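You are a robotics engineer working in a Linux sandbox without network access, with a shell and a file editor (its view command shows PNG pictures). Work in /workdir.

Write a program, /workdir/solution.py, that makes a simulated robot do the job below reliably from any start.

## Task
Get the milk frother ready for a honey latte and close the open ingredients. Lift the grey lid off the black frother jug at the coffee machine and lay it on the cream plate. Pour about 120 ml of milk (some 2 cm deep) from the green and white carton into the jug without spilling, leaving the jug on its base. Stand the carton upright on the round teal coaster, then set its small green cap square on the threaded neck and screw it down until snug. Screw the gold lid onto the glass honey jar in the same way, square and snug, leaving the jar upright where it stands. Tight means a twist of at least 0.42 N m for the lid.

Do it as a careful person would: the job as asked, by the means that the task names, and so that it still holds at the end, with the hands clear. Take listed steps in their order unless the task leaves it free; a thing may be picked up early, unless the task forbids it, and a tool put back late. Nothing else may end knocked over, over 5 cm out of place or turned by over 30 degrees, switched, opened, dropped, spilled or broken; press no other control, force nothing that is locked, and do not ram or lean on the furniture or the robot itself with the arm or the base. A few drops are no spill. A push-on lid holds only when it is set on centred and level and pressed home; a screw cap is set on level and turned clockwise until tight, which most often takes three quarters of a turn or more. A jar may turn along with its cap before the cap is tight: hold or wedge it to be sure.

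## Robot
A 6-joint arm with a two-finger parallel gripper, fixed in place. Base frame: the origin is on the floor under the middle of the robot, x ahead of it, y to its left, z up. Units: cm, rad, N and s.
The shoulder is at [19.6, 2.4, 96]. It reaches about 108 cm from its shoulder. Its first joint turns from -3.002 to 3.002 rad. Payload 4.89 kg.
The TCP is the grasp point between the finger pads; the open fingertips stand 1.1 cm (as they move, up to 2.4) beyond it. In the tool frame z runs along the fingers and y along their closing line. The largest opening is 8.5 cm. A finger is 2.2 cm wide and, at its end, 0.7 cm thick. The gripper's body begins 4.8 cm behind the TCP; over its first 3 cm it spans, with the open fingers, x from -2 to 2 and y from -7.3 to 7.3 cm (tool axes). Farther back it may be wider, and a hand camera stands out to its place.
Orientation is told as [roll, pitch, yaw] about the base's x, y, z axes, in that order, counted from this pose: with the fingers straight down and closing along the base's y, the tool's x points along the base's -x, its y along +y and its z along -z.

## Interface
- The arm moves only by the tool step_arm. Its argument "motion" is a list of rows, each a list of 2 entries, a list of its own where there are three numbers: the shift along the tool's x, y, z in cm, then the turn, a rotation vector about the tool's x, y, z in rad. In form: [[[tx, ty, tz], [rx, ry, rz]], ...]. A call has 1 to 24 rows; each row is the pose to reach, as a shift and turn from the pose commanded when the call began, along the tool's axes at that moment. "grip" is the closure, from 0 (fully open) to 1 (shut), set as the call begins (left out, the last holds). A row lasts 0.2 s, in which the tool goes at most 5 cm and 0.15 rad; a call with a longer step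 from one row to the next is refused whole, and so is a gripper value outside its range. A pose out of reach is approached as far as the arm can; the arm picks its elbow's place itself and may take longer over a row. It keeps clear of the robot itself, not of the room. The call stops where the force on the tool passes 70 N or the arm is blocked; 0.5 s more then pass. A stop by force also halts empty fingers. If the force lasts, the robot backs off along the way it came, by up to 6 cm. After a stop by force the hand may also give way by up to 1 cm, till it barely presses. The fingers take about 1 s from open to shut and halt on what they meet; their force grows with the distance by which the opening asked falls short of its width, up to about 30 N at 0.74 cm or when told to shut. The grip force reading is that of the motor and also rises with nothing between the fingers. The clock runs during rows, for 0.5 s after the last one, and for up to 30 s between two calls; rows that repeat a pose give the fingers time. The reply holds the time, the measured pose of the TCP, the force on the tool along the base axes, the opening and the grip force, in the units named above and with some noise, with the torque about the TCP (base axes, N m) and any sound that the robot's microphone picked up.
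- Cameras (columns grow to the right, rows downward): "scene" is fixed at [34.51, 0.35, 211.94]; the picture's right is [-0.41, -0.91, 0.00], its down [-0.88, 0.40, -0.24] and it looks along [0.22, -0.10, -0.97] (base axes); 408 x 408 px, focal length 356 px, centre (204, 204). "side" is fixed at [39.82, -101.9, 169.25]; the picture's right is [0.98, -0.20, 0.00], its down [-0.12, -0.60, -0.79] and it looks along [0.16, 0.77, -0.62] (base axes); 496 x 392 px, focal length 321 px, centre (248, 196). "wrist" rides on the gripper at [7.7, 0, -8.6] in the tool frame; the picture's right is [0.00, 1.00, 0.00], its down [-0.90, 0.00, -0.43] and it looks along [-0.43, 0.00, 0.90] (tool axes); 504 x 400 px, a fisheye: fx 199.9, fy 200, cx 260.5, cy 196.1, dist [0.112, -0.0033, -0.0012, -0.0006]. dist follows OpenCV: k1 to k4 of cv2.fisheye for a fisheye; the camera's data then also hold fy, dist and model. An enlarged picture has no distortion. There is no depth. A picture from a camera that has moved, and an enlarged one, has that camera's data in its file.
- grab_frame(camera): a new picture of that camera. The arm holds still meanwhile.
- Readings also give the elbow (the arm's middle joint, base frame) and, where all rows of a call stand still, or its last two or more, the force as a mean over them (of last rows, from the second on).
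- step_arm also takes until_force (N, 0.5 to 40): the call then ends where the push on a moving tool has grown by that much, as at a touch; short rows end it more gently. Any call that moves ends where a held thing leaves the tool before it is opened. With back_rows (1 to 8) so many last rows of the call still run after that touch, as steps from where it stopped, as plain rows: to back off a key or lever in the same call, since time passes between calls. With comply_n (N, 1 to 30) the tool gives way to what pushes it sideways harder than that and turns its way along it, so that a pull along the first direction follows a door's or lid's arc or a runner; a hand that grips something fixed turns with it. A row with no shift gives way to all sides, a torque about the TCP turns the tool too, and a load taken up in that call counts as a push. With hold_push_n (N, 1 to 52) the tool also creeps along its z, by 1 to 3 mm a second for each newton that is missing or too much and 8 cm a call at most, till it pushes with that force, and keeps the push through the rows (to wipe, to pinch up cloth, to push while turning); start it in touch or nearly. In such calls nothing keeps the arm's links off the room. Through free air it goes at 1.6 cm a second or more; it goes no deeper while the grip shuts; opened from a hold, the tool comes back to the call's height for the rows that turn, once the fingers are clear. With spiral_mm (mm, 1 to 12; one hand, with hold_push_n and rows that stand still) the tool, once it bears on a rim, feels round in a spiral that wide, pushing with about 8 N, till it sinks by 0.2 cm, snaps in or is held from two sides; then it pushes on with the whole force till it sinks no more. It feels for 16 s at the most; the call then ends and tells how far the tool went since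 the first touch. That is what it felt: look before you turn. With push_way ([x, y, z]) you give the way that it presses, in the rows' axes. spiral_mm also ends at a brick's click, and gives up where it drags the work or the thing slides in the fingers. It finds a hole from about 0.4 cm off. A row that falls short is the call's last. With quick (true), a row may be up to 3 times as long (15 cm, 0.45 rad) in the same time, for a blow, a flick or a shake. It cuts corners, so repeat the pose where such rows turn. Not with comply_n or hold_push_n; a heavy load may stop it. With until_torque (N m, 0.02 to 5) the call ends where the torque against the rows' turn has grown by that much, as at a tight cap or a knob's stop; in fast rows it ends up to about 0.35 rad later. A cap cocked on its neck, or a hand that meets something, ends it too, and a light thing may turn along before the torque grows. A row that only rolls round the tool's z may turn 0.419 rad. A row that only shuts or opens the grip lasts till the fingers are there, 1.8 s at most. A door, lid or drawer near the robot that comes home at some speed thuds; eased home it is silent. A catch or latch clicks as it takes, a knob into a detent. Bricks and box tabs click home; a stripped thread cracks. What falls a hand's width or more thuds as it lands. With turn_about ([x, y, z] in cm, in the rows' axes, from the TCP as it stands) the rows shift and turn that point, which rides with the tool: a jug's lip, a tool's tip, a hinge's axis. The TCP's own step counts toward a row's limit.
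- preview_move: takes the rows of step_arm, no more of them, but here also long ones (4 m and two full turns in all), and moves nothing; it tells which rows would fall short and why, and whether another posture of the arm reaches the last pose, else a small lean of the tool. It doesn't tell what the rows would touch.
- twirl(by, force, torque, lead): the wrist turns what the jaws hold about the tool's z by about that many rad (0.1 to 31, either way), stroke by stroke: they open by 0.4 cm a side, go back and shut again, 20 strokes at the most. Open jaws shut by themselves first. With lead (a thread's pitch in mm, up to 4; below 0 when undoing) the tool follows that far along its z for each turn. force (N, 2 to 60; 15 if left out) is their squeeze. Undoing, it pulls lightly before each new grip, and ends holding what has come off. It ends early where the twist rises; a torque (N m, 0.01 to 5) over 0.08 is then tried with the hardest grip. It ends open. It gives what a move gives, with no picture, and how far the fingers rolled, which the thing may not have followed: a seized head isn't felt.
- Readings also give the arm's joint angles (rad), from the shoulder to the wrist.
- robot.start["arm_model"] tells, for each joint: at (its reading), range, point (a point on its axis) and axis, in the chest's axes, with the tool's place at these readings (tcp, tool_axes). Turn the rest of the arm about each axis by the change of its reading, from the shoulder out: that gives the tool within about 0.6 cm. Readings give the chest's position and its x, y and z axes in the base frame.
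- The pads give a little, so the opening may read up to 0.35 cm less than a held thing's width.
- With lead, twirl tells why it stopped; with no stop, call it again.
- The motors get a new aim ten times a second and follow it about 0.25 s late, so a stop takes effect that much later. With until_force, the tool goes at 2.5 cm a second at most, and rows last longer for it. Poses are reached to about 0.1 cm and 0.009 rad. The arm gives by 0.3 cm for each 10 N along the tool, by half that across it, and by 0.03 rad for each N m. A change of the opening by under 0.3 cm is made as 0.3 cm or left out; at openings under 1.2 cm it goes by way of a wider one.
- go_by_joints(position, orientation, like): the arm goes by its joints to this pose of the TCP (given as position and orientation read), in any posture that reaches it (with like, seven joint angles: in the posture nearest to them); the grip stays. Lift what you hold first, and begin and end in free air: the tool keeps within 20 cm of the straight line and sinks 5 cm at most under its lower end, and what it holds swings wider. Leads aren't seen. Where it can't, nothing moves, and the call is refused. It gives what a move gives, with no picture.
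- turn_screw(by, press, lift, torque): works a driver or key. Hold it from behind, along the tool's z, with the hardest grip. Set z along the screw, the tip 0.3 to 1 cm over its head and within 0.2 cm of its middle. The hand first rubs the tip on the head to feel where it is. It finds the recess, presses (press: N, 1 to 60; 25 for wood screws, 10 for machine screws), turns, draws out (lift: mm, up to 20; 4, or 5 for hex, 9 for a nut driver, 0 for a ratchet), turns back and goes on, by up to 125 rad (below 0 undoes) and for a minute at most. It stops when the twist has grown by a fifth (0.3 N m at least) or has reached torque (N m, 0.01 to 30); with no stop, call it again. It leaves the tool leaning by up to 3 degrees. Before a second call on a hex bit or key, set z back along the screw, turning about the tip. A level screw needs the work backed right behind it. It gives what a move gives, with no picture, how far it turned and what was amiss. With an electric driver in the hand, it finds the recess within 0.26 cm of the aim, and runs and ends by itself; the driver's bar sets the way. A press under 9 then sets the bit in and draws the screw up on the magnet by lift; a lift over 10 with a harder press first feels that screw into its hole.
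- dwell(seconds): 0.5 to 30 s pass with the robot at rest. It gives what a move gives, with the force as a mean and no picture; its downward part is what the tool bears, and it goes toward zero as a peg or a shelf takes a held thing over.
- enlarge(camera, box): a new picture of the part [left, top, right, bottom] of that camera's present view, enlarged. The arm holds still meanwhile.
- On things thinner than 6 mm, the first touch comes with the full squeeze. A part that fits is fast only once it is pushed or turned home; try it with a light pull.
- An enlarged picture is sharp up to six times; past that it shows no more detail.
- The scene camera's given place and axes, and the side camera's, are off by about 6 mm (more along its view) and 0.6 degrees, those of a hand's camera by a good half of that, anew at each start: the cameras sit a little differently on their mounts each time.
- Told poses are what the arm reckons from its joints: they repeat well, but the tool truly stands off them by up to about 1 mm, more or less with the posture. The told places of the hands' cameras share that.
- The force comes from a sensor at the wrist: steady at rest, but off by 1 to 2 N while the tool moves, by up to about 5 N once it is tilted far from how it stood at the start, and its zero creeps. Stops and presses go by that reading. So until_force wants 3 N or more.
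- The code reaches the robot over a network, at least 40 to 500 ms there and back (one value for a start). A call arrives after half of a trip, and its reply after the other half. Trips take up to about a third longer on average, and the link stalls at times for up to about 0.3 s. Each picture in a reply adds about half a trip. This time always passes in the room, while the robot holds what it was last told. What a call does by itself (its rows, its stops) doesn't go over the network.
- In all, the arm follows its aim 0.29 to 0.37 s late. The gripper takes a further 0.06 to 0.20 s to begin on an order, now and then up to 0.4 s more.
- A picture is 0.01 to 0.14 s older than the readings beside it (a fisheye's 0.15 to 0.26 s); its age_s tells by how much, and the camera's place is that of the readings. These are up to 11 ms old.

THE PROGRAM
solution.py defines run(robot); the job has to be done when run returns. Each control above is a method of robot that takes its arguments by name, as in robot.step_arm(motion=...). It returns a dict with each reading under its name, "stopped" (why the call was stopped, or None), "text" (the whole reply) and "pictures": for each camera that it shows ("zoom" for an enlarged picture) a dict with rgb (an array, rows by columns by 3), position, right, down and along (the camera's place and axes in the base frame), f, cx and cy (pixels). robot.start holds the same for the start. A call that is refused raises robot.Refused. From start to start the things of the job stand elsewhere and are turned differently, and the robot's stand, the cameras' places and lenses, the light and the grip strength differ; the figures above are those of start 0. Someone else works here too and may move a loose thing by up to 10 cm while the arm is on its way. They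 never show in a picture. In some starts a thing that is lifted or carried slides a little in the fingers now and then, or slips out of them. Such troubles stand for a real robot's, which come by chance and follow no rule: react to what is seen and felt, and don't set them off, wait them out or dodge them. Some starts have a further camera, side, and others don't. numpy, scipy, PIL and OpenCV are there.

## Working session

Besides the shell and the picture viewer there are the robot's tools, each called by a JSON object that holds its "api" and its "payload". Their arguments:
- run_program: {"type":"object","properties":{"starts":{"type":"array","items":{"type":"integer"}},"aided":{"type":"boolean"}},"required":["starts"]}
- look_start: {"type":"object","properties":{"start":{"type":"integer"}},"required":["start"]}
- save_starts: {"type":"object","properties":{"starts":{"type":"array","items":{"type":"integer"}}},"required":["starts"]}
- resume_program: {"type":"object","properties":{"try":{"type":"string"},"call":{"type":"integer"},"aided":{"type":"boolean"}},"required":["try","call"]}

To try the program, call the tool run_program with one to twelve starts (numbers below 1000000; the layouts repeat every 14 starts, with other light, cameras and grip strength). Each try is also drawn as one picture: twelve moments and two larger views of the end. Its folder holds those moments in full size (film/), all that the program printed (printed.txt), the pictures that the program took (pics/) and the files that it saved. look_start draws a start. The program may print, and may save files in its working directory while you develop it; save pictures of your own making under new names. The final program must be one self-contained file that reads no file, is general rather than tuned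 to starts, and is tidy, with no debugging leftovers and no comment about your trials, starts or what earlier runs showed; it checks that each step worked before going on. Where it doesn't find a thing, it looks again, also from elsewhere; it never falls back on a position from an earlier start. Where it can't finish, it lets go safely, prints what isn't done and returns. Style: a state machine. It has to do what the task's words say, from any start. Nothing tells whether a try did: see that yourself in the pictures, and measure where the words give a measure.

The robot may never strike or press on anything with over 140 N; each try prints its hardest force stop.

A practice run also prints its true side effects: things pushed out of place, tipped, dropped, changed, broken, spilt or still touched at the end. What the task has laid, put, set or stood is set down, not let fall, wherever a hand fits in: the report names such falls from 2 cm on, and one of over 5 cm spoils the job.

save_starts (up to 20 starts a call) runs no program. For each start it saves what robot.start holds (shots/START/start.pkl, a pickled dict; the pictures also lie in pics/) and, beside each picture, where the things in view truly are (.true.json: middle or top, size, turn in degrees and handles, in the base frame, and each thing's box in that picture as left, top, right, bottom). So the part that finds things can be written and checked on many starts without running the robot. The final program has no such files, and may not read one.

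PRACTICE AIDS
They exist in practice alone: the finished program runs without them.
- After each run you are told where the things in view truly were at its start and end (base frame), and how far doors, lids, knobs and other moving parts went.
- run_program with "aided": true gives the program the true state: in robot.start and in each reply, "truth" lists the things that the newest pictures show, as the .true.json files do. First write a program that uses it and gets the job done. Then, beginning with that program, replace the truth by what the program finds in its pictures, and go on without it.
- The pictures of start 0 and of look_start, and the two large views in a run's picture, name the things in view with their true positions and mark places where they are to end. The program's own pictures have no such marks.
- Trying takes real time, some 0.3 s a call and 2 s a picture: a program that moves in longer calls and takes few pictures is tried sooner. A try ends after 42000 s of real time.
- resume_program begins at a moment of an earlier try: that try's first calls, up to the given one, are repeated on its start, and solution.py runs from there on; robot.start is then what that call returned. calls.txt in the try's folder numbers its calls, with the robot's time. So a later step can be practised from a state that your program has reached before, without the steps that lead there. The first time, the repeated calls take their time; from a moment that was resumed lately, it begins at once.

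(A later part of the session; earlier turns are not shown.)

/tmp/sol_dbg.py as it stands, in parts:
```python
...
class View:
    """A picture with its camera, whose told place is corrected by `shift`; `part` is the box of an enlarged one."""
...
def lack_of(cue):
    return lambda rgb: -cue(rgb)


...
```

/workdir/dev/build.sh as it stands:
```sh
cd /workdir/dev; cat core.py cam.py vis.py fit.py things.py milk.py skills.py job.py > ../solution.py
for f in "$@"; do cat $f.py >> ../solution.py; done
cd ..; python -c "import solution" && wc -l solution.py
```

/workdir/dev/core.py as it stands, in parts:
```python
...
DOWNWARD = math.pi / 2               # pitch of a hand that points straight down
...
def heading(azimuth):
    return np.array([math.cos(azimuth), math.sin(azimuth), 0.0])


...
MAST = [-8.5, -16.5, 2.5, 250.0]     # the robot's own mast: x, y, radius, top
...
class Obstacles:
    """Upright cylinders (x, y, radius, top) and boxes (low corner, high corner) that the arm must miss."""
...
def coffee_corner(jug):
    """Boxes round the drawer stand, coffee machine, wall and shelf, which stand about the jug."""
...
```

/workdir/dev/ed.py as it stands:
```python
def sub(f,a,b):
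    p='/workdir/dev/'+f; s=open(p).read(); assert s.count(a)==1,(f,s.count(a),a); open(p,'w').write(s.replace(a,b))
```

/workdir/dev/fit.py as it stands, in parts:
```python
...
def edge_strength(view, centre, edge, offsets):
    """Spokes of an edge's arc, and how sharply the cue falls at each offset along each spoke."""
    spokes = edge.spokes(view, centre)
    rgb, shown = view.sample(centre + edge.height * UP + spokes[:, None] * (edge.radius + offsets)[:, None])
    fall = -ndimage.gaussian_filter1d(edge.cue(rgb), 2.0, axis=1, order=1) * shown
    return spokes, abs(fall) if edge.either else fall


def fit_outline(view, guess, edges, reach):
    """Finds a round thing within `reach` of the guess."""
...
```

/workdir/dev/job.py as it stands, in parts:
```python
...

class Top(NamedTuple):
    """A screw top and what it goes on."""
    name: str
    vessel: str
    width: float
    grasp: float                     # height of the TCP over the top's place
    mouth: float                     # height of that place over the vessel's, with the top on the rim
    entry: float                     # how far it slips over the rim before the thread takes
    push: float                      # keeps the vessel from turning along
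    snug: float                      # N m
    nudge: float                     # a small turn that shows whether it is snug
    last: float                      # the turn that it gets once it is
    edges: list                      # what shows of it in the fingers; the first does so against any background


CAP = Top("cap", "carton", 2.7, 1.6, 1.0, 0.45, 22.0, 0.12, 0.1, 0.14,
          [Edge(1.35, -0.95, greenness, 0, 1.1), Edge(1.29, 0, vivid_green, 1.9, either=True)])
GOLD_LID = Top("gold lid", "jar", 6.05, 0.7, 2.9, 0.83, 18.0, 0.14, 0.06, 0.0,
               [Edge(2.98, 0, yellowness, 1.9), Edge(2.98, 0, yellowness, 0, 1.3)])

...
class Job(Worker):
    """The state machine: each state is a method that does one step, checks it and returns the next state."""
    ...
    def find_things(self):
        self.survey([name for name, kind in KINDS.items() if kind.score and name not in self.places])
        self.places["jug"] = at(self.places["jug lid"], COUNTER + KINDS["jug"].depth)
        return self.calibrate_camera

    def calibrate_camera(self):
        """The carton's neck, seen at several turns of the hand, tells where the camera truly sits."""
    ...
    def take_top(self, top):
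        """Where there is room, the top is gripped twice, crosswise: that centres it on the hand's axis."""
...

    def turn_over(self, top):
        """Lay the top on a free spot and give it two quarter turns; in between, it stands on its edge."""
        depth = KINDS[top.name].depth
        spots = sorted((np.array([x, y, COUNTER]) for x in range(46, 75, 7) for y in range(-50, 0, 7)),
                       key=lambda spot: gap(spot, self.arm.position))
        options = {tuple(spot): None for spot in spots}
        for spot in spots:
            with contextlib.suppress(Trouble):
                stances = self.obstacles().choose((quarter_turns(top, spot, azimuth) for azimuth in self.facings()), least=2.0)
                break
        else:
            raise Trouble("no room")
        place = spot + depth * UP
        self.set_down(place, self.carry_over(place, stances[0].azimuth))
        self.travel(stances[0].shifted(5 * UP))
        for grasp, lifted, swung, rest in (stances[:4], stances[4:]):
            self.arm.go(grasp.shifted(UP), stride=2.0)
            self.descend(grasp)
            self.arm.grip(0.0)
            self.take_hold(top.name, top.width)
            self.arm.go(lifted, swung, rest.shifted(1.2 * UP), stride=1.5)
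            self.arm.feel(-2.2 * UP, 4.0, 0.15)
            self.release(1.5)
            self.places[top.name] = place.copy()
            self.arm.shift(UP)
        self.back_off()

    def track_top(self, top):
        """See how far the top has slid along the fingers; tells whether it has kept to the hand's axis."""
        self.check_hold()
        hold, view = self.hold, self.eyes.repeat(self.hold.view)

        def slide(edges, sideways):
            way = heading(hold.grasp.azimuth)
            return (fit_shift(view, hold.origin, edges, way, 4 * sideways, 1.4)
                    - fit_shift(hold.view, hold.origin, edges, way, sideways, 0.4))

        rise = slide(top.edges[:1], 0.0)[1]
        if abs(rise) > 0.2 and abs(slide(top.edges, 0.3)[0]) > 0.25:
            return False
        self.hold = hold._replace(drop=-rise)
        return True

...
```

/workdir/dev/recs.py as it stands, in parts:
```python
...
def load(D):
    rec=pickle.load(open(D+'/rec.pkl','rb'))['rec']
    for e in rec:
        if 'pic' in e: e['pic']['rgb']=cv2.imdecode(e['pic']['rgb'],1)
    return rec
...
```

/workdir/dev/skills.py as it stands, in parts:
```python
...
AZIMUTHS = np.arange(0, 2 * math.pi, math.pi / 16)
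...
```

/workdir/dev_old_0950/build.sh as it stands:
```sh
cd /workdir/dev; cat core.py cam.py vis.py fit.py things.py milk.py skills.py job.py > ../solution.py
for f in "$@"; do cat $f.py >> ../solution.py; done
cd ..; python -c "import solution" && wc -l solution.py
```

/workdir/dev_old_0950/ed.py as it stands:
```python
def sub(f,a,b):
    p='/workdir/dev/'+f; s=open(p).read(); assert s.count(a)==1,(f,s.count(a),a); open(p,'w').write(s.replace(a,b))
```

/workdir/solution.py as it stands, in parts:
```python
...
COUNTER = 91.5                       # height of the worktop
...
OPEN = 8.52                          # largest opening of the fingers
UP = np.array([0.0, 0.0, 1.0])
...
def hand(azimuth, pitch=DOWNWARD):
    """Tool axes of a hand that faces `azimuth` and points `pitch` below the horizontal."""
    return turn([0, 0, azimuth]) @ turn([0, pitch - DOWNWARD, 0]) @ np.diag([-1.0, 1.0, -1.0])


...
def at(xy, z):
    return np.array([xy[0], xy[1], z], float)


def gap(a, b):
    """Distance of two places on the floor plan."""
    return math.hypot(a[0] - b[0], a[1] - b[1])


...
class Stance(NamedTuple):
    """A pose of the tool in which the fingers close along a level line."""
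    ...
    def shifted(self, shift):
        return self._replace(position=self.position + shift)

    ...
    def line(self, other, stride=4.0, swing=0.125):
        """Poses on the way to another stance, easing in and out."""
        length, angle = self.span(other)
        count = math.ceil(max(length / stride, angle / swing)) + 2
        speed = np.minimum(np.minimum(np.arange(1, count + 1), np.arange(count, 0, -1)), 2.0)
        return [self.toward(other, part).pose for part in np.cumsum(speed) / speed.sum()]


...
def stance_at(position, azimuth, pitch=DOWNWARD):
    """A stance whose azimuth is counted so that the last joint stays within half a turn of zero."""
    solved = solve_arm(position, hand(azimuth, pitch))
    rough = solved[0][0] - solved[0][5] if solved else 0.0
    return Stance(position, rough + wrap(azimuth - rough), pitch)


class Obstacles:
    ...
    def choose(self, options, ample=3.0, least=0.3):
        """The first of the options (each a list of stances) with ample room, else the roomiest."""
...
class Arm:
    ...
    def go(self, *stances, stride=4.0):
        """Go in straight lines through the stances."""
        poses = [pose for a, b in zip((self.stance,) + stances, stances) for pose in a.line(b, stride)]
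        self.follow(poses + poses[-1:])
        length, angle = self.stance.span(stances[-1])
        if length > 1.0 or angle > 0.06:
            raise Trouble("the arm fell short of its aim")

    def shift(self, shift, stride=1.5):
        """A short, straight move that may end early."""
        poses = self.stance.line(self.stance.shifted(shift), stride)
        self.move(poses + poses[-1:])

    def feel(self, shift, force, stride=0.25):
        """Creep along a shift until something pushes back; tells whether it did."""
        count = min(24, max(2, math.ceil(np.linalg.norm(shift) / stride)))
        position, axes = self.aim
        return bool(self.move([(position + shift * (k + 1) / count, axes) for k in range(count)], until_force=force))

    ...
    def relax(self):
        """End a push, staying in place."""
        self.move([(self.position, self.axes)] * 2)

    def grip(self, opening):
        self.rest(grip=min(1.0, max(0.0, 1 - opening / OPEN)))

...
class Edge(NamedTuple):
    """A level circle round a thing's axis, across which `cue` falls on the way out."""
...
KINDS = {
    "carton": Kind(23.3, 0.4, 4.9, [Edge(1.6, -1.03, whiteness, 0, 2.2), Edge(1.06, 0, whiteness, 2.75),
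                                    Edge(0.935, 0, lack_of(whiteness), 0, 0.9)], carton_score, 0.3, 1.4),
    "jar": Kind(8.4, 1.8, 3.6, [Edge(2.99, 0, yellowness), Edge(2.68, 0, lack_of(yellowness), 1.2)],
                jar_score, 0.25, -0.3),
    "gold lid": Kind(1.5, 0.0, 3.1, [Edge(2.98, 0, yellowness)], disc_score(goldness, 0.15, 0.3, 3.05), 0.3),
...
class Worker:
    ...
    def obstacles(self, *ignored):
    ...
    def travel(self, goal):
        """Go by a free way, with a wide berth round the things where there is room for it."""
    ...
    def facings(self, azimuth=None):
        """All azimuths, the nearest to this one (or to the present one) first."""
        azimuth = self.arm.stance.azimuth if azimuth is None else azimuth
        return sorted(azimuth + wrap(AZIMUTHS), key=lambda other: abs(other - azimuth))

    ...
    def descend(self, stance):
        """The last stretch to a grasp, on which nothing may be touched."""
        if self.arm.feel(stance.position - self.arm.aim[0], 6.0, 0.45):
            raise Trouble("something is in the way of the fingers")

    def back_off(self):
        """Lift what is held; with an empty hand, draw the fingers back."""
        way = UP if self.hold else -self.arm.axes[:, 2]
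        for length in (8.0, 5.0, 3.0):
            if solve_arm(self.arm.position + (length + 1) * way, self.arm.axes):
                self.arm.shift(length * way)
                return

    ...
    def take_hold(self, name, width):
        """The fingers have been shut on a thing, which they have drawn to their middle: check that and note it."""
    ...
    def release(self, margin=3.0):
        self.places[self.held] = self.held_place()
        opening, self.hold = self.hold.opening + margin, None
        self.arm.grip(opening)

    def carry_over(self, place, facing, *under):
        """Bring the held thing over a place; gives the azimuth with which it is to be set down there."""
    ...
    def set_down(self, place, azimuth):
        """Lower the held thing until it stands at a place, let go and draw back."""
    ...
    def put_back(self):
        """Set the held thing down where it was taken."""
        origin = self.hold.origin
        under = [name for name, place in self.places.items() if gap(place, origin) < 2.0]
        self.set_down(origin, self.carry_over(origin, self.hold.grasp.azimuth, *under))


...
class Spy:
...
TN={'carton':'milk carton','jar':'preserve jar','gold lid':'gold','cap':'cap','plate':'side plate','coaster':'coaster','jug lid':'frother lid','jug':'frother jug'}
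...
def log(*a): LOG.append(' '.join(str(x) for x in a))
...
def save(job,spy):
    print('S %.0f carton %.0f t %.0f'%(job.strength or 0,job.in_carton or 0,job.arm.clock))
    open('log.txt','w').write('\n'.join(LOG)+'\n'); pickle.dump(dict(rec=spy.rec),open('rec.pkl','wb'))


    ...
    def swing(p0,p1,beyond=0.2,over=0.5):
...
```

View /workdir/dev/m.png

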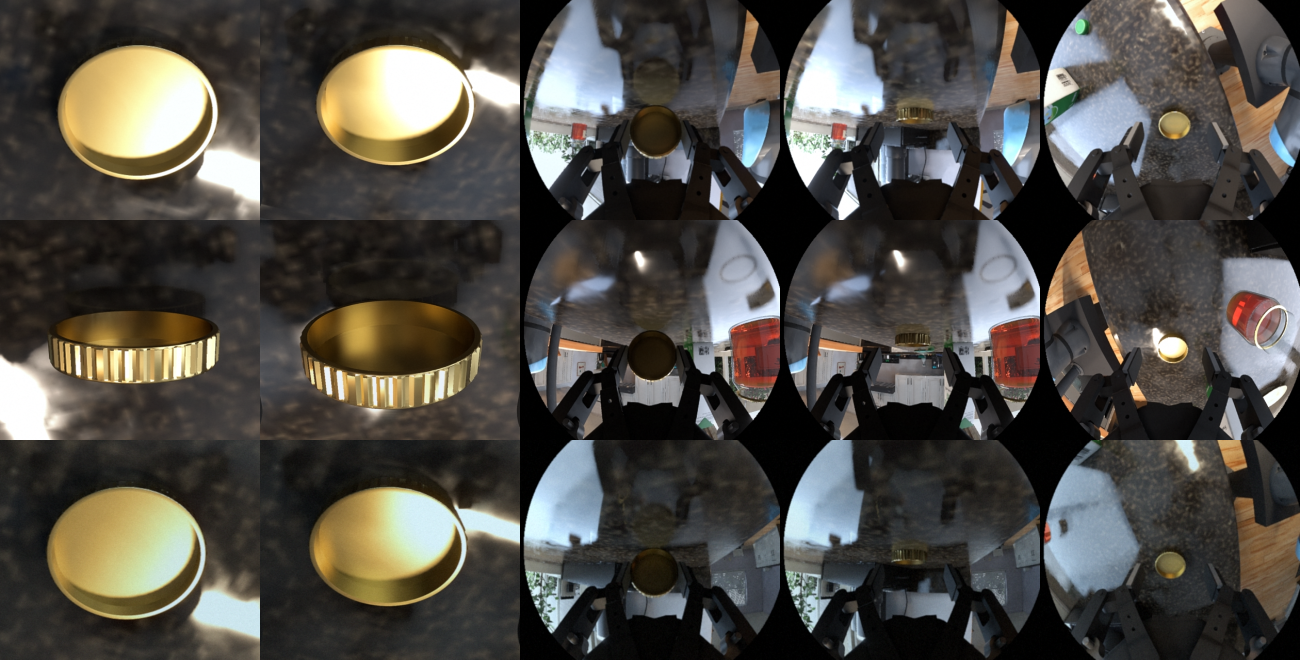

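```bash
cd /workdir/dev && cp ../dev_old_0950/job.py job.py && python - <<'EOF'
from ed import sub
sub('job.py','''    def track_top(self, top):
''','''    def turn_over(self, top):
        """Lay the top on a free spot and swing it over: the cap by way of its edge, the gold lid till it topples."""
        spots = [np.array([x, y, COUNTER]) for x in range(46, 75, 7) for y in range(-50, 0, 7)]
        stances = self.obstacles().choose(
            [stance for swing in top.swings for stance in swing.stances(spot, azimuth)]
            for spot in sorted(spots, key=lambda spot: gap(spot, self.arm.position)) for azimuth in self.facings())
        position, axes = stances[0].pose
        place = at(position + axes @ top.swings[0].middle, COUNTER + KINDS[top.name].depth)
        self.set_down(place, self.carry_over(place, stances[0].azimuth))
        self.travel(stances[0].shifted(5 * UP))
        for first in range(0, len(stances), 4):
            grasp, lifted, swung, rest = stances[first:first + 4]
            self.arm.go(grasp.shifted(UP), stride=2.0)
            self.descend(grasp)
            self.arm.grip(0.0)
            self.take_hold(top.name, top.width)
            self.arm.go(lifted, swung, rest.shifted(1.2 * UP), stride=1.5)
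            self.arm.feel(-2.2 * UP, 4.0, 0.15)
            self.release(1.5)
            self.places[top.name] = place.copy()
            self.arm.shift(UP)
        self.arm.go(rest.shifted(6 * UP), Stance(place + 9 * UP, rest.azimuth), stride=2.0)

    def track_top(self, top):
''')
sub('job.py','''class Top(NamedTuple):
''','''class Swing(NamedTuple):
    """A turn of a screw top about the fingers' closing line."""
    middle: tuple                    # of the top, in the tool frame
    heights: tuple                   # of that point over the worktop, before and after
    pitches: tuple                   # of the hand, before and after

    def stances(self, spot, azimuth):
        """The grasp, the lift, the swing and the rest."""
        (start, end), (first, last) = self.heights, self.pitches
        clear = max(self.heights) + 2.5
        return [stance_at(spot + height * UP - hand(azimuth, pitch) @ self.middle, azimuth, pitch)
                for height, pitch in ((start, first), (clear, first), (clear, last), (end, last))]


class Top(NamedTuple):
''')
sub('job.py','''the first does so against any background
''','''the first does so against any background
    swings: list                     # that turn it over
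''')
sub('job.py','''Edge(1.29, 0, vivid_green, 1.9, either=True)])''','''Edge(1.29, 0, vivid_green, 1.9, either=True)],
          [Swing((0.75, 0, 2.3), (0.55, 1.35), (0.785, 2.356)), Swing((-0.15, 0, 2.1), (1.35, 0.55), (0.785, 2.356))])''')
sub('job.py','''Edge(2.98, 0, yellowness, 0, 1.3)])''','''Edge(2.98, 0, yellowness, 0, 1.3)],
               [Swing((0.7, 0, 1.55), (0.75, 3.05), (0.7, 2.76))])''')
EOF
cat > flip.py <<'EOF'


def flip_test(job):
    spy=job.arm.robot
    job.find_things(); job.calibrate_camera(); job.strength=30
    def tr(n): 
        t=spy.truth.get(TN[n]); return t and '%s t%d'%(t['centre'],t['tilt'])
    for top in (GOLD_LID,CAP):
        out=[top.name]
        try:
            for k in range(2):
                spy.state='%d %s'%(k,top.name)
                job.take_top(top); out.append(tr(top.name)); job.turn_over(top)
            spy.state='2 '+top.name
            job.take_top(top); out.append(tr(top.name)); job.put_back()
        except Trouble as e:
            log(traceback.format_exc()); out+=[spy.state,str(e)[:60]]; job.arm.relax(); job.hold=None; job.arm.grip(OPEN); job.back_off()
        print(*out)
def run(robot):
    spy=Spy(robot); job=Job(spy); spy.job=job
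    try: flip_test(job)
    except Exception as e: log(traceback.format_exc()); print('CRASH',spy.state,repr(e))
    save(job,spy)
EOF
sh build.sh debug flip; cd ..; python - <<'EOF'
import pickle,numpy as np,time
from solution import *
L=pickle.load(open('dev/layouts.pkl','rb')); print(type(L), list(L.items())[0] if isinstance(L,dict) else L[0])
EOF
```

```text
1677 solution.py
<class 'dict'> (1, {'jug': [72.0, 19.2], 'carton': [51.4, -15.5], 'jar': [70.2, -13.4], 'plate': [88.0, -35.2], 'coaster': [43.3, -44.0], 'gold': [48.0, 0.0], 'cap': [50.0, -30.0], 'yaw': 113.0})
```

{"api": "run_program", "payload": {"starts": [71,73,74,76,77,78,80,82], "aided": true}}

```text
start 71: the program ran to its end; ended at 422 s after 208 calls; force stops 0; side effects: none; picture: runs/033_start71/film.png
truly, at the start (base frame, cm): frother lid middle [72.0, 19.2, 118.0], turned 0.0 degrees; side plate middle [88.0, -35.2, 92.6], turned 109.0 degrees; milk carton middle [51.4, -15.5, 103.1], turned 113.0 degrees; frother jug middle [72.0, 19.2, 110.5], turned 0.0 degrees; coaster middle [43.3, -44.0, 91.9], turned 111.0 degrees; preserve jar middle [70.2, -13.4, 96.4], turned -123.0 degrees; coffee machine lid middle [73.1, 32.8, 128.4], turned to -0.0 degrees (shut 0.0, open 80.0); coffee machine plug middle [68.5, 41.7, 123.5], turned 0.0 degrees
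truly, at the end (base frame, cm): frother lid middle [72.0, 19.2, 118.0], turned 0.0 degrees; side plate middle [88.0, -35.2, 92.6], turned 109.0 degrees; milk carton middle [51.4, -15.5, 103.1], turned 113.0 degrees; frother jug middle [72.0, 19.2, 110.5], turned 0.0 degrees; coaster middle [43.3, -44.0, 91.9], turned 111.0 degrees; preserve jar middle [70.2, -13.4, 96.4], turned -123.0 degrees; lid middle [53.3, -36.0, 92.0], turned 51.0 degrees; lid middle [64.4, -47.3, 92.2], turned 143.0 degrees; wash program dial middle [33.7, -22.0, 82.7], turned to -90.0 degrees (shut -90.0, open 45.0)
truly, parts that move: coffee machine lid turns from 0 (shut) to 80 (open) degrees: -0 at the start, -0 to -0 on the way, -0 at the end; brew button slides from 0 (shut) to 2 (open) mm: -0 at the start, -0 to -0 on the way, -0 at the end; cup size dial turns from -50 (shut) to 50 (open) degrees: -0 at the start, -0 to -0 on the way, -0 at the end; wash program dial turns from -90 (shut) to 45 (open) degrees: -90 at the start, -90 to -90 on the way, -90 at the end; coffee corner top drawer slides from 0 (shut) to 420 (open) mm: 0 at the start, 0 to 0 on the way, 0 at the end; pod drawer slides from 0 (shut) to 240 (open) mm: 0.1 at the start, 0.1 to 0.1 on the way, 0.1 at the end; frother button slides from 0 (shut) to 2 (open) mm: -0 at the start, -0 to -0 on the way, -0 at the end
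gold lid [48.1, 0.0, 97.2] t0 [58.4, -52.1, 97.3] t180 [64.4, -47.3, 97.2] t180
cap [50.0, -30.0, 97.0] t0 [53.1, -36.0, 97.1] t180 [53.3, -36.0, 97.0] t0
S 30 carton 0 t 422

start 73: the program ran to its end; ended at 55 s after 31 calls; force stops 0; side effects: none; picture: runs/033_start73/film.png
truly, at the start (base frame, cm): frother lid middle [72.0, 24.2, 118.0], turned 0.0 degrees; side plate middle [80.3, -29.2, 92.6], turned -160.0 degrees; milk carton middle [43.2, -9.0, 103.1], turned -120.0 degrees; frother jug middle [72.0, 24.2, 110.5], turned 0.0 degrees; coaster middle [49.1, -39.4, 91.9], turned 168.0 degrees; preserve jar middle [65.2, -8.7, 96.4], turned 15.0 degrees; coffee machine lid middle [73.1, 37.8, 128.4], turned to -0.0 degrees (shut 0.0, open 80.0)
truly, at the end (base frame, cm): frother lid middle [72.0, 24.2, 118.0], turned 0.0 degrees; side plate middle [80.3, -29.2, 92.6], turned -160.0 degrees; milk carton middle [43.2, -9.0, 103.1], turned -120.0 degrees; frother jug middle [72.0, 24.2, 110.5], turned 0.0 degrees; coaster middle [49.1, -39.4, 91.9], turned 168.0 degrees; preserve jar middle [65.2, -8.7, 96.4], turned 15.0 degrees; lid middle [50.0, -25.0, 92.0], turned 0.0 degrees; lid middle [48.0, 5.0, 92.2], turned 0.0 degrees; wash program dial middle [33.7, -17.0, 82.7], turned to -90.0 degrees (shut -90.0, open 45.0)
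truly, parts that move: coffee machine lid turns from 0 (shut) to 80 (open) degrees: -0 at the start, -0 to -0 on the way, -0 at the end; frother button slides from 0 (shut) to 2 (open) mm: -0 at the start, -0 to -0 on the way, -0 at the end; brew button slides from 0 (shut) to 2 (open) mm: -0 at the start, -0 to -0 on the way, -0 at the end; cup size dial turns from -50 (shut) to 50 (open) degrees: -0 at the start, -0 to -0 on the way, -0 at the end; wash program dial turns from -90 (shut) to 45 (open) degrees: -90 at the start, -90 to -90 on the way, -90 at the end; coffee corner top drawer slides from 0 (shut) to 420 (open) mm: 0 at the start, 0 to 0 on the way, 0 at the end; pod drawer slides from 0 (shut) to 240 (open) mm: 0.1 at the start, 0.1 to 0.1 on the way, 0.1 at the end
gold lid 0 gold lid there is no room for the hand
cap 0 cap there is no room for the hand
S 30 carton 0 t 55

start 74: the program ran to its end; ended at 245 s after 119 calls; force stops 0; side effects: none; picture: runs/033_start74/film.png
truly, at the start (base frame, cm): frother lid middle [72.0, 14.2, 118.0], turned 0.0 degrees; side plate middle [89.5, -40.9, 92.6], turned -176.0 degrees; milk carton middle [73.5, -9.4, 103.1], turned -4.0 degrees; frother jug middle [72.0, 14.2, 110.5], turned 0.0 degrees; coaster middle [46.3, -53.3, 91.9], turned 105.0 degrees; preserve jar middle [84.7, -15.1, 96.4], turned -86.0 degrees
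truly, at the end (base frame, cm): frother lid middle [72.0, 14.2, 118.0], turned 0.0 degrees; side plate middle [89.5, -40.9, 92.6], turned -176.0 degrees; milk carton middle [73.5, -9.4, 103.1], turned -4.0 degrees; frother jug middle [72.0, 14.2, 110.5], turned 0.0 degrees; coaster middle [46.3, -53.3, 91.9], turned 105.0 degrees; preserve jar middle [84.7, -15.1, 96.4], turned -86.0 degrees; lid middle [52.1, -35.8, 92.0], turned 177.0 degrees; lid middle [47.8, -8.6, 92.2], turned 114.0 degrees
truly, parts that move: coffee machine lid turns from 0 (shut) to 80 (open) degrees: -0 at the start, -0 to -0 on the way, -0 at the end; brew button slides from 0 (shut) to 2 (open) mm: -0 at the start, -0 to -0 on the way, -0 at the end; cup size dial turns from -50 (shut) to 50 (open) degrees: -0 at the start, -0 to -0 on the way, -0 at the end; pod drawer slides from 0 (shut) to 240 (open) mm: 0.1 at the start, 0.1 to 0.1 on the way, 0.1 at the end; coffee corner top drawer slides from 0 (shut) to 420 (open) mm: 0 at the start, 0 to 0 on the way, 0 at the end; frother button slides from 0 (shut) to 2 (open) mm: -0 at the start, -0 to -0 on the way, -0 at the end
gold lid [48.0, -4.9, 97.3] t0 [47.6, -9.2, 97.2] t180 [47.2, -8.7, 97.3] t0
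cap [50.0, -35.1, 97.0] t0 0 cap the arm was stopped in row 5: the held thing left the tool; 
S 30 carton 0 t 244

start 76: the program ran to its end; ended at 254 s after 126 calls; force stops 0; side effects: none; picture: runs/033_start76/film.png
truly, at the start (base frame, cm): frother lid middle [72.0, 19.2, 118.0], turned 0.0 degrees; side plate middle [75.0, -33.9, 92.6], turned 64.0 degrees; milk carton middle [49.7, -9.4, 103.1], turned 24.0 degrees; frother jug middle [72.0, 19.2, 110.5], turned 0.0 degrees; coaster middle [37.9, -50.7, 91.9], turned 177.0 degrees; preserve jar middle [73.0, -12.4, 96.4], turned 67.0 degrees
truly, at the end (base frame, cm): frother lid middle [72.0, 19.2, 118.0], turned 0.0 degrees; side plate middle [75.0, -33.9, 92.6], turned 64.0 degrees; milk carton middle [49.7, -9.4, 103.1], turned 24.0 degrees; frother jug middle [72.0, 19.2, 110.5], turned 0.0 degrees; coaster middle [37.9, -50.7, 91.9], turned 177.0 degrees; preserve jar middle [73.0, -12.4, 96.4], turned 67.0 degrees; lid middle [46.0, -28.9, 92.0], turned -38.0 degrees; wash program dial middle [33.7, -22.0, 82.7], turned to -90.0 degrees (shut -90.0, open 45.0); lid middle [48.0, 0.0, 92.2], turned 0.0 degrees
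truly, parts that move: coffee machine lid turns from 0 (shut) to 80 (open) degrees: -0 at the start, -0 to -0 on the way, -0 at the end; brew button slides from 0 (shut) to 2 (open) mm: -0 at the start, -0 to -0 on the way, -0 at the end; cup size dial turns from -50 (shut) to 50 (open) degrees: -0 at the start, -0 to -0 on the way, -0 at the end; pod drawer slides from 0 (shut) to 240 (open) mm: 0.1 at the start, 0.1 to 0.1 on the way, 0.1 at the end; wash program dial turns from -90 (shut) to 45 (open) degrees: -90 at the start, -90 to -90 on the way, -90 at the end; coffee corner top drawer slides from 0 (shut) to 420 (open) mm: 0 at the start, 0 to 0 on the way, 0 at the end; frother button slides from 0 (shut) to 2 (open) mm: -0 at the start, -0 to -0 on the way, -0 at the end
gold lid 0 gold lid there is no room for the hand
cap [50.1, -30.0, 97.0] t0 [46.2, -28.9, 97.0] t180 [45.9, -28.9, 97.1] t0
S 30 carton 0 t 254

start 77: the program ran to its end; ended at 54 s after 31 calls; force stops 0; side effects: none; picture: runs/033_start77/film.png
truly, at the start (base frame, cm): frother lid middle [77.0, 24.2, 118.0], turned 0.0 degrees; side plate middle [89.9, -33.6, 92.6], turned 53.0 degrees; milk carton middle [46.3, -10.9, 103.1], turned -126.0 degrees; frother jug middle [77.0, 24.2, 110.5], turned 0.0 degrees; coaster middle [47.4, -41.3, 91.9], turned 168.0 degrees; preserve jar middle [62.9, -19.6, 96.4], turned -128.0 degrees; flower pitcher middle [57.9, 40.2, 164.8], turned -25.0 degrees
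truly, at the end (base frame, cm): frother lid middle [77.0, 24.2, 118.0], turned 0.0 degrees; side plate middle [89.9, -33.6, 92.6], turned 53.0 degrees; milk carton middle [46.3, -10.9, 103.1], turned -126.0 degrees; frother jug middle [77.0, 24.2, 110.5], turned 0.0 degrees; coaster middle [47.4, -41.3, 91.9], turned 168.0 degrees; preserve jar middle [62.9, -19.6, 96.4], turned -128.0 degrees; lid middle [55.0, -25.0, 92.0], turned 0.0 degrees; lid middle [53.0, 5.0, 92.2], turned 0.0 degrees; wash program dial middle [38.7, -17.0, 82.7], turned to -90.0 degrees (shut -90.0, open 45.0)
truly, parts that move: coffee machine lid turns from 0 (shut) to 80 (open) degrees: -0 at the start, -0 to -0 on the way, -0 at the end; cup size dial turns from -50 (shut) to 50 (open) degrees: -0 at the start, -0 to -0 on the way, -0 at the end; wash program dial turns from -90 (shut) to 45 (open) degrees: -90 at the start, -90 to -90 on the way, -90 at the end; coffee corner top drawer slides from 0 (shut) to 420 (open) mm: 0 at the start, 0 to 0 on the way, 0 at the end; pod drawer slides from 0 (shut) to 240 (open) mm: 0.1 at the start, 0.1 to 0.1 on the way, 0.1 at the end
gold lid 0 gold lid there is no room for the hand
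cap 0 cap there is no room for the hand
S 30 carton 0 t 54

start 78: the program ran to its end; ended at 232 s after 120 calls; force stops 0; side effects: none; picture: runs/033_start78/film.png
truly, at the start (base frame, cm): frother lid middle [72.0, 19.2, 118.0], turned 0.0 degrees; side plate middle [85.5, -33.0, 92.6], turned 153.0 degrees; milk carton middle [48.0, -16.3, 103.1], turned -110.0 degrees; frother jug middle [72.0, 19.2, 110.5], turned 0.0 degrees; coaster middle [45.6, -60.1, 91.9], turned 172.0 degrees; preserve jar middle [73.9, -4.8, 96.4], turned 107.0 degrees
truly, at the end (base frame, cm): frother lid middle [72.0, 19.2, 118.0], turned 0.0 degrees; side plate middle [85.5, -33.0, 92.6], turned 153.0 degrees; milk carton middle [48.0, -16.3, 103.1], turned -110.0 degrees; frother jug middle [72.0, 19.2, 110.5], turned 0.0 degrees; coaster middle [45.6, -60.1, 91.9], turned 172.0 degrees; preserve jar middle [73.9, -4.8, 96.4], turned 107.0 degrees; lid middle [50.0, -30.0, 92.0], turned 0.0 degrees; lid middle [43.5, -42.5, 92.2], turned -71.0 degrees; wash program dial middle [33.7, -22.0, 82.7], turned to -90.0 degrees (shut -90.0, open 45.0)
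truly, parts that move: coffee machine lid turns from 0 (shut) to 80 (open) degrees: -0 at the start, -0 to -0 on the way, -0 at the end; brew button slides from 0 (shut) to 2 (open) mm: -0 at the start, -0 to -0 on the way, -0 at the end; cup size dial turns from -50 (shut) to 50 (open) degrees: -0 at the start, -0 to -0 on the way, -0 at the end; wash program dial turns from -90 (shut) to 45 (open) degrees: -90 at the start, -90 to -90 on the way, -90 at the end; coffee corner top drawer slides from 0 (shut) to 420 (open) mm: 0 at the start, 0 to 0 on the way, 0 at the end; pod drawer slides from 0 (shut) to 240 (open) mm: 0.1 at the start, 0.1 to 0.1 on the way, 0.1 at the end; frother button slides from 0 (shut) to 2 (open) mm: -0 at the start, -0 to -0 on the way, -0 at the end
gold lid [48.1, 0.0, 97.3] t0 [48.1, -42.2, 97.2] t180 [43.5, -42.5, 97.3] t0
cap 0 cap there is no room for the hand
S 30 carton 0 t 232

start 80: the program ran to its end; ended at 213 s after 110 calls; force stops 0; side effects: none; picture: runs/033_start80/film.png
truly, at the start (base frame, cm): frother lid middle [67.0, 19.2, 118.0], turned 0.0 degrees; side plate middle [69.3, -34.2, 92.6], turned 16.0 degrees; milk carton middle [38.5, -21.4, 103.1], turned 18.0 degrees; frother jug middle [67.0, 19.2, 110.5], turned 0.0 degrees; coaster middle [37.5, -58.7, 91.9], turned -6.0 degrees; preserve jar middle [79.0, -16.4, 96.4], turned 94.0 degrees
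truly, at the end (base frame, cm): frother lid middle [67.0, 19.2, 118.0], turned 0.0 degrees; side plate middle [69.3, -34.2, 92.6], turned 16.0 degrees; milk carton middle [38.5, -21.4, 103.1], turned 18.0 degrees; frother jug middle [67.0, 19.2, 110.5], turned 0.0 degrees; coaster middle [37.5, -58.7, 91.9], turned -6.0 degrees; preserve jar middle [79.0, -16.4, 96.4], turned 94.0 degrees; lid middle [45.0, -30.0, 92.0], turned 0.0 degrees; lid middle [55.7, -1.5, 92.2], turned 52.0 degrees; wash program dial middle [28.7, -22.0, 82.7], turned to -90.0 degrees (shut -90.0, open 45.0)
truly, parts that move: coffee machine lid turns from 0 (shut) to 80 (open) degrees: -0 at the start, -0 to -0 on the way, -0 at the end; brew button slides from 0 (shut) to 2 (open) mm: -0 at the start, -0 to -0 on the way, -0 at the end; cup size dial turns from -50 (shut) to 50 (open) degrees: -0 at the start, -0 to -0 on the way, -0 at the end; wash program dial turns from -90 (shut) to 45 (open) degrees: -90 at the start, -90 to -90 on the way, -90 at the end; coffee corner top drawer slides from 0 (shut) to 420 (open) mm: 0 at the start, 0 to 0 on the way, 0 at the end; pod drawer slides from 0 (shut) to 240 (open) mm: 0.1 at the start, 0.1 to 0.1 on the way, 0.1 at the end; frother button slides from 0 (shut) to 2 (open) mm: -0 at the start, -0 to -0 on the way, -0 at the end
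gold lid [43.0, 0.0, 97.2] t0 [54.9, -0.9, 97.3] t180 [55.7, -1.4, 97.2] t0
cap 0 cap there is no room for the hand
S 30 carton 0 t 212

start 82: the program ran to its end; ended at 438 s after 197 calls; force stops 0; side effects: none; picture: runs/033_start82/film.png
truly, at the start (base frame, cm): frother lid middle [67.0, 19.2, 118.0], turned 0.0 degrees; side plate middle [69.1, -47.2, 92.6], turned 14.0 degrees; milk carton middle [56.2, 3.9, 103.1], turned -34.0 degrees; frother jug middle [67.0, 19.2, 110.5], turned 0.0 degrees; coaster middle [37.0, -48.4, 91.9], turned -122.0 degrees; preserve jar middle [76.6, -9.7, 96.4], turned -156.0 degrees; coffee machine lid middle [68.1, 32.8, 128.4], turned to -0.0 degrees (shut 0.0, open 80.0)
truly, at the end (base frame, cm): frother lid middle [67.0, 19.2, 118.0], turned 0.0 degrees; side plate middle [69.1, -47.2, 92.6], turned 14.0 degrees; milk carton middle [56.2, 3.9, 103.1], turned -34.0 degrees; frother jug middle [67.0, 19.2, 110.5], turned 0.0 degrees; coaster middle [37.0, -48.4, 91.9], turned -122.0 degrees; preserve jar middle [76.6, -9.7, 96.4], turned -156.0 degrees; lid middle [46.0, -28.9, 92.0], turned 166.0 degrees; lid middle [46.8, -8.7, 92.2], turned -105.0 degrees
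truly, parts that move: coffee machine lid turns from 0 (shut) to 80 (open) degrees: -0 at the start, -0 to -0 on the way, -0 at the end; brew button slides from 0 (shut) to 2 (open) mm: -0 at the start, -0 to -0 on the way, -0 at the end; cup size dial turns from -50 (shut) to 50 (open) degrees: -0 at the start, -0 to -0 on the way, -0 at the end; pod drawer slides from 0 (shut) to 240 (open) mm: 0.1 at the start, 0.1 to 0.1 on the way, 0.1 at the end; wash program dial turns from -90 (shut) to 45 (open) degrees: -90 at the start, -90 to -90 on the way, -90 at the end; coffee corner top drawer slides from 0 (shut) to 420 (open) mm: 0 at the start, 0 to 0 on the way, 0 at the end; frother button slides from 0 (shut) to 2 (open) mm: -0 at the start, -0 to -0 on the way, -0 at the end
gold lid [43.0, 0.0, 97.3] t0 [47.9, -9.4, 97.2] t180 [46.8, -8.7, 97.2] t0
cap [44.9, -30.0, 97.0] t0 [46.1, -29.1, 97.0] t180 [45.9, -28.9, 97.0] t0
S 30 carton 0 t 438
```

```bash
cd /workdir/dev && cat recs.py && cat > t42.py <<'EOF'
# collect first in-hand pictures of the tops with their true tilt -> inhand.pkl
from recs import *
out=[]
for D in sum((runs(p) for p in sys.argv[1:]),[]):
    try: rec=pickle.load(open(D+'/rec.pkl','rb'))['rec']
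    except Exception: continue
    last=None
    for i,e in enumerate(rec):
        if 'pic' in e and e['by'][1]=='take_hold' and 'take_top' in e['by'] and i+1<len(rec):
            h=rec[i+1]['snap'].get('hold')
            if not h or h['origin'][2]>95: continue
            k='cap' if h['name']=='cap' else 'gold'
            t=e['truth'].get(k)
            out.append(dict(run=D[-11:],n=e['n'],name=h['name'],origin=h['origin'],shift=h['shift'],pic=e['pic'],tilt=t['tilt'] if t else 0))
pickle.dump(out,open('inhand.pkl','wb'))
print(collections.Counter((o['name'],round(o['tilt']/90)) for o in out))
EOF
python t42.py '02[3-8]_*' '03[1-9]_*' && python - <<'EOF'
import pickle,numpy as np,cv2
O=pickle.load(open('inhand.pkl','rb'))
def im(o):
    a=cv2.resize(cv2.imdecode(o['pic']['rgb'],1)[...,::-1],(180,180),interpolation=cv2.INTER_AREA).copy(); cv2.putText(a,o['run'][-2:],(2,12),0,0.4,(0,0,255),1); return a
rows=[]
for name in ('gold lid','cap'):
    for up in (0,1):
        L=[im(o) for o in O if o['name']==name and (o['tilt']>90)==up]
        L=L[::max(1,len(L)//7)][:7]; L+=[np.zeros_like(L[0])]*(7-len(L)); rows.append(np.hstack(L))
cv2.imwrite('m.png',np.vstack(rows))
EOF
python dump.py '033_start71' '1 gold lid' gold | tail -14; python dump.py '033_start74' '0 cap' cap | tail -14
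```

```text
import sys; sys.path.insert(0,'/workdir')
from solution import *
import pickle,glob
np.set_printoptions(suppress=True,linewidth=160,precision=2)
def load(D):
    rec=pickle.load(open(D+'/rec.pkl','rb'))['rec']
    for e in rec:
        if 'pic' in e: e['pic']['rgb']=cv2.imdecode(e['pic']['rgb'],1)
    return rec
def view(e): return View(e['pic'],e['axes']@e['mount'])
def runs(p): return sorted(glob.glob('/workdir/runs/'+p))
Counter({('gold lid', 0): 77, ('cap', 0): 66, ('gold lid', 2): 12, ('cap', 2): 6})
71 feel 22 force=4.5 t147.7 | 59.94 -50.01 93.70 q1.74 F 0.5 0.5 1.0 T-0.01 w5.99 g27 d0.00 STOP17 force on  | 60.0 -50.0 92.3 y131 t180
72 grip 2 grip=0.0 t149.3 | 59.94 -50.01 93.70 q1.74 F 0.0 0.7 0.6 T0.00 w8.47 g0    | 60.0 -50.0 92.3 y131 t180
73 shift 9 t151.9 | 59.94 -50.02 101.69 q1.74 F -0.1 0.4 -0.2 T-0.02 w8.51 g0    | 60.0 -50.0 92.3 y131 t180
74 go 10 t154.8 | 60.70 -49.62 98.83 q2.17 F 1.0 0.3 -1.7 T0.01 w8.51 g0    | 60.0 -50.0 92.3 y131 t180
75 go 6 t156.8 | 60.60 -49.70 94.75 q2.17 F 1.3 0.3 -1.8 T-0.01 w8.47 g0    | 60.0 -50.0 92.3 y131 t180
76 feel 3 force=6.0 t158.3 | 60.69 -49.68 93.79 q2.17 F 1.1 0.1 -2.0 T-0.03 w8.47 g0    | 60.0 -50.0 92.3 y131 t180
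77 grip 2 grip=1.0 t160.1 | 60.70 -49.67 93.81 q2.17 F 1.0 0.2 -1.9 T-0.02 w5.99 g31    | 60.0 -50.0 92.3 y131 t180
78 pic take_hold
79 go 22 t165.6 | 58.78 -50.67 97.19 q1.37 F -1.0 1.5 3.4 T-0.18 w5.99 g31 d0.00   | 60.3 -49.9 96.7 y114 t78
80 go 7 t167.8 | 58.49 -50.75 95.65 q1.11 F -1.1 2.0 4.2 T-0.26 w5.99 g30 d0.00   | 60.0 -50.0 95.7 y111 t62
81 feel 15 force=4.0 t170.3 | 58.48 -50.75 94.24 q1.11 F -1.2 1.6 4.1 T-0.23 w3.85 g2 d0.00 STOP10 held thing  | 64.4 -47.3 92.3 y144 t179
82 grip 2 grip=0.12 t172.5 | 58.48 -50.75 94.25 q1.11 F -1.4 1.7 4.2 T-0.23 w7.55 g0    | 64.4 -47.3 92.2 y144 t180
83 shift 4 t174.2 | 58.49 -50.76 95.28 q1.11 F -1.8 1.7 4.0 T-0.28 w7.55 g0    | 64.4 -47.3 92.2 y144 t180
84 go 18 t178.6 | 60.01 -49.99 101.98 q1.74 F -0.2 0.4 0.4 T0.00 w7.55 g0    | 64.4 -47.3 92.2 y144 t180
106 feel 12 force=6.0 t218.6 | 50.02 -35.15 94.08 q-1.82 F -0.2 0.0 0.1 T0.01 w5.12 g0    | 50.0 -35.0 92.0 y0 t0
107 grip 2 grip=1.0 t220.8 | 50.02 -35.15 94.07 q-1.82 F -0.1 0.2 0.3 T0.01 w2.69 g42    | 50.1 -35.0 92.1 y0 t0
108 pic take_hold
109 relax 2 t222.5 | 50.02 -35.15 94.07 q-1.82 F -0.1 0.3 0.4 T0.01 w2.69 g42 d0.00   | 50.1 -35.0 92.1 y0 t0
110 grip 2 grip=0.51 t224.3 | 50.02 -35.15 94.07 q-1.82 F -0.2 0.2 0.3 T0.02 w4.19 g0    | 50.1 -35.0 92.0 y0 t0
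111 go 16 t228.4 | 50.02 -35.14 94.07 q-0.25 F 0.2 0.4 0.5 T0.00 w4.19 g0    | 50.1 -35.0 92.0 y0 t0
112 grip 2 grip=1.0 t231.1 | 50.02 -35.14 94.07 q-0.25 F 0.2 0.5 0.4 T0.00 w2.72 g42    | 50.0 -35.1 92.1 y0 t0
113 pic take_hold
114 shift 7 t233.8 | 50.01 -35.09 99.03 q-0.25 F 0.1 0.4 -0.9 T-0.02 w2.72 g42 d0.00   | 50.0 -35.1 97.0 y0 t0
115 go 5 t235.9 | 53.04 -36.01 101.52 q-0.22 F 0.0 0.2 0.0 T0.00 w2.72 g42 d0.00   | 53.0 -36.0 99.5 y0 t0
116 go 5 t237.9 | 53.02 -35.99 97.61 q-0.22 F 0.0 0.2 0.5 T0.02 w0.00 g12 d0.00 STOP5 held thing  | 52.1 -35.8 92.0 y177 t180
117 relax 2 t239.3 | 53.02 -35.99 97.62 q-0.22 F -0.3 0.1 0.5 T0.01 w0.00 g34 d0.00   | 52.1 -35.8 92.0 y177 t180
118 grip 2 grip=0.0 t241.8 | 53.02 -35.99 97.61 q-0.22 F -0.2 0.1 0.5 T0.01 w8.51 g0    | 52.1 -35.8 92.0 y177 t180
119 shift 9 t244.5 | 53.01 -35.97 105.59 q-0.22 F 0.4 0.7 -0.5 T-0.01 w8.51 g0    | 52.1 -35.8 92.0 y177 t180
```

View /workdir/dev/m.png

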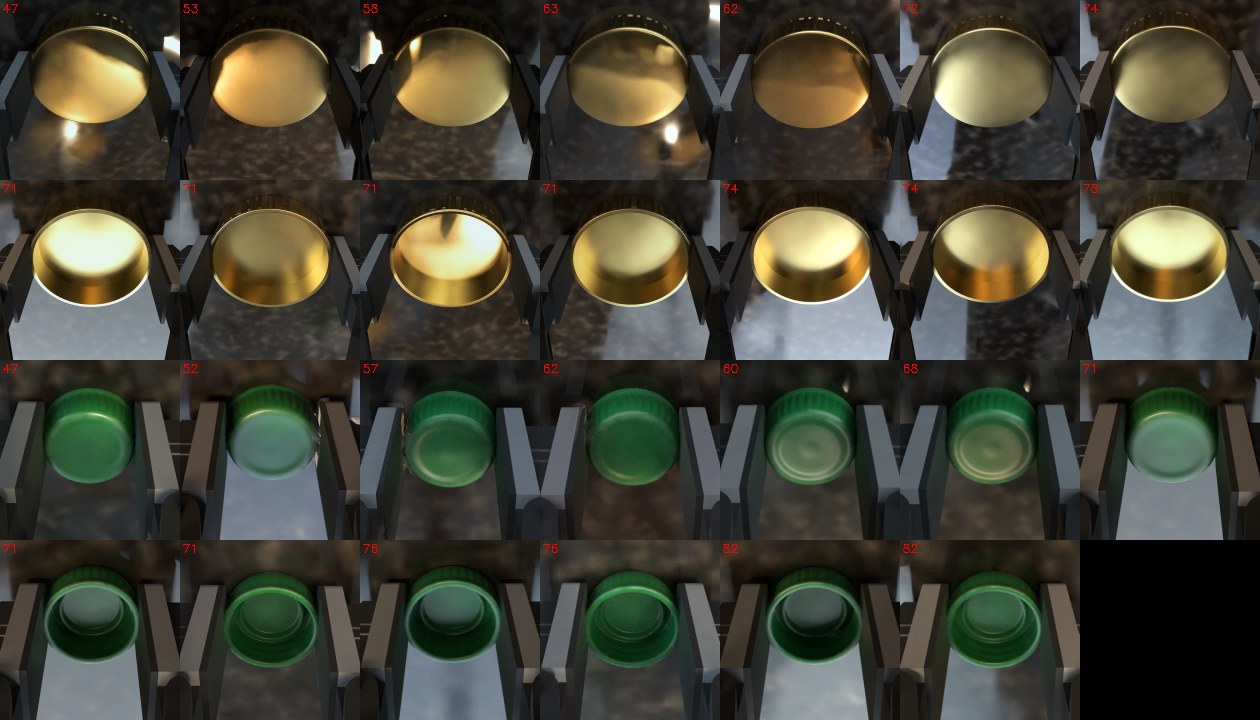

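```bash
cd /workdir/dev && cat > t43.py <<'EOF'
from recs import *
O=pickle.load(open('inhand.pkl','rb'))
for name,r,off in (('gold lid',2.98,np.arange(-0.6,0.2,0.01)),('cap',1.29,np.arange(-0.5,0.15,0.01))):
    prof={0:[],1:[]}
    for o in O:
        if o['name']!=name: continue
        p=dict(o['pic']); p['rgb']=cv2.imdecode(p['rgb'],1); v=View(p,o['shift'])
        fit=fit_outline(v,o['origin'],KINDS[name].edges,0.5)
        e=Edge(r,0,lack_of(lightness),2.0)
        _,s=edge_strength(v,fit.centre,e,off)
        prof[int(o['tilt']>90)].append(np.median(s,axis=0))
    print(name); print(' r   ',' '.join('%5.2f'%x for x in (r+off)[::3]))
    for k in (0,1):
        a=np.array(prof[k])*100
        for q,f in (('min',np.min),('med',np.median),('max',np.max)): print(k,q,' '.join('%5.1f'%x for x in f(a,axis=0)[::3]))
    for k in (0,1): print(k,np.sort(np.array(prof[k]).max(axis=1)*100).round(1)[-18:])
EOF
python t43.py; cat > t44.py <<'EOF'
from recs import *
L=pickle.load(open('layouts.pkl','rb')); rng=np.random.default_rng(0)
res=collections.defaultdict(list)
for s,l in L.items():
    posts=[[*l['coaster'],4.9,116.0],[*l['jar'],3.6,101.7],[*l['plate'],9.5,96],[*l['coaster'],5,92.3],MAST]
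    ob=Obstacles(posts,coffee_corner(l['jug']),5.1,())
    for d in (7,9,11,13,16,19,22):
        for a in np.arange(8)*math.pi/4+rng.uniform(0,0.8):
            p=at(l['coaster'],92.5)+d*heading(a)
            if p[0]<l['jug'][0]-36: continue
            r=[]
            for pitch in (DOWNWARD,2.0,2.356):
                def opts():
                    for az in AZIMUTHS:
                        g=stance_at(p+1.6*UP,az,pitch); yield [g.shifted(5*UP),g]
                try: ob.choose(opts(),ample=1.0); r.append(1)
                except Trouble: r.append(0)
            res[d].append(r+[max(r[0],r[1]),max(r[0],r[2])])
for d in res: print(d,np.mean(res[d],axis=0))
EOF
python t44.py
```

```text
gold lid
 r     2.38  2.41  2.44  2.47  2.50  2.53  2.56  2.59  2.62  2.65  2.68  2.71  2.74  2.77  2.80  2.83  2.86  2.89  2.92  2.95  2.98  3.01  3.04  3.07  3.10  3.13  3.16
0 min  -0.0  -0.1  -0.1  -0.2  -0.3  -0.4  -0.4  -0.4  -0.4  -0.3  -0.3  -0.3  -0.3  -0.3  -0.3  -0.3  -0.3  -0.3  -2.1  -4.5  -6.6  -6.4  -2.8  -0.3  -0.1  -0.1  -0.1
0 med   0.0  -0.0  -0.0  -0.0  -0.0  -0.0  -0.0  -0.0  -0.0  -0.0  -0.0  -0.0  -0.0  -0.0  -0.0  -0.0  -0.0  -0.1  -0.2  -1.7  -4.8  -4.2  -0.9   0.1   0.0   0.0   0.0
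0 max   0.0   0.1   0.2   0.2   0.2   0.2   0.2   0.1   0.1   0.1   0.2   0.1   0.1   0.1   0.1   0.1   0.1   0.1   0.1  -0.1  -1.8  -0.2   0.3   0.4   0.2   0.2   0.2
1 min  -0.0  -0.0  -0.1  -0.1  -0.1  -0.0  -0.0  -0.1  -0.1  -0.0  -0.0  -0.0  -0.0  -0.3   0.0  -0.0  -0.7  -3.3  -4.8  -6.0  -7.6  -5.7  -6.2  -2.7  -3.1  -1.5  -0.4
1 med   0.0   0.0   0.1   0.1   0.1   0.1   0.1   0.1   0.1   0.1   0.1   0.2   0.3   0.6   0.2   0.2   0.1  -0.2  -0.9  -0.7  -0.5  -0.3  -0.2  -0.0  -0.0  -0.0  -0.0
1 max   0.0   0.1   0.1   0.1   0.1   0.1   0.1   0.3   0.3   0.8   3.7   8.6  10.5   4.7   8.9  10.1   4.0   0.5   0.0   0.0   0.1   0.0   0.2   0.3   0.1   0.1   0.0
0 [0.2 0.2 0.2 0.2 0.2 0.2 0.2 0.2 0.2 0.2 0.3 0.3 0.3 0.3 0.3 0.4 0.5 0.5]
1 [ 0.1  0.1  0.5  0.6  2.6  6.3  7.9  8.9  8.9  9.8 10.1 10.5]
cap
 r     0.79  0.82  0.85  0.88  0.91  0.94  0.97  1.00  1.03  1.06  1.09  1.12  1.15  1.18  1.21  1.24  1.27  1.30  1.33  1.36  1.39  1.42
0 min  -0.1  -0.5  -1.0  -1.3  -1.4  -1.8  -1.1  -0.5  -0.4  -1.3  -2.1  -3.4  -3.1  -1.2  -1.3  -2.9  -5.4  -2.5  -0.3  -0.2  -0.2  -0.1
0 med   0.0   0.1   0.2   0.3  -0.2  -0.2  -0.1   0.1   0.3   0.6   0.4   0.6   0.7   0.5  -0.4  -1.5  -2.8  -1.1  -0.0   0.0   0.0   0.0
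0 max   0.1   1.0   2.3   2.6   1.5   0.8   0.4   0.8   1.7   1.8   2.3   2.0   1.5   0.9   0.2   1.1   1.2   0.3   0.2   0.2   0.2   0.1
1 min  -0.0  -0.0  -0.1  -0.1  -0.2  -0.4  -0.2  -0.2   0.5   1.7   4.0   3.5   0.4   0.5   0.7   0.7  -0.9  -1.9  -0.3  -0.0  -0.0  -0.0
1 med   0.1   0.3   0.3   0.2  -0.0  -0.0  -0.1   0.1   0.6   2.0   4.4   5.1   3.1   2.3   3.0   2.0   0.3  -1.0  -0.1   0.0   0.0   0.0
1 max   0.2   0.6   0.5   0.5   0.1   0.0   0.1   0.2   0.9   3.4   6.4   6.3   4.7   4.6   3.7   2.4   1.1  -0.0   0.0   0.1   0.0   0.1
0 [1.7 1.8 1.8 1.9 1.9 1.9 1.9 1.9 2.  2.1 2.1 2.1 2.2 2.2 2.3 2.3 2.6 2.7]
1 [4.2 4.9 5.3 5.9 6.1 6.8]
7 [0.   0.   0.75 0.   0.75]
9 [0.   0.52 0.88 0.52 0.88]
11 [0.45 0.88 0.98 0.88 0.98]
13 [0.41 0.94 1.   0.94 1.  ]
16 [0.42 0.94 1.   0.94 1.  ]
19 [0.44 0.88 0.97 0.88 0.97]
22 [0.54 0.89 0.93 0.89 0.93]
```

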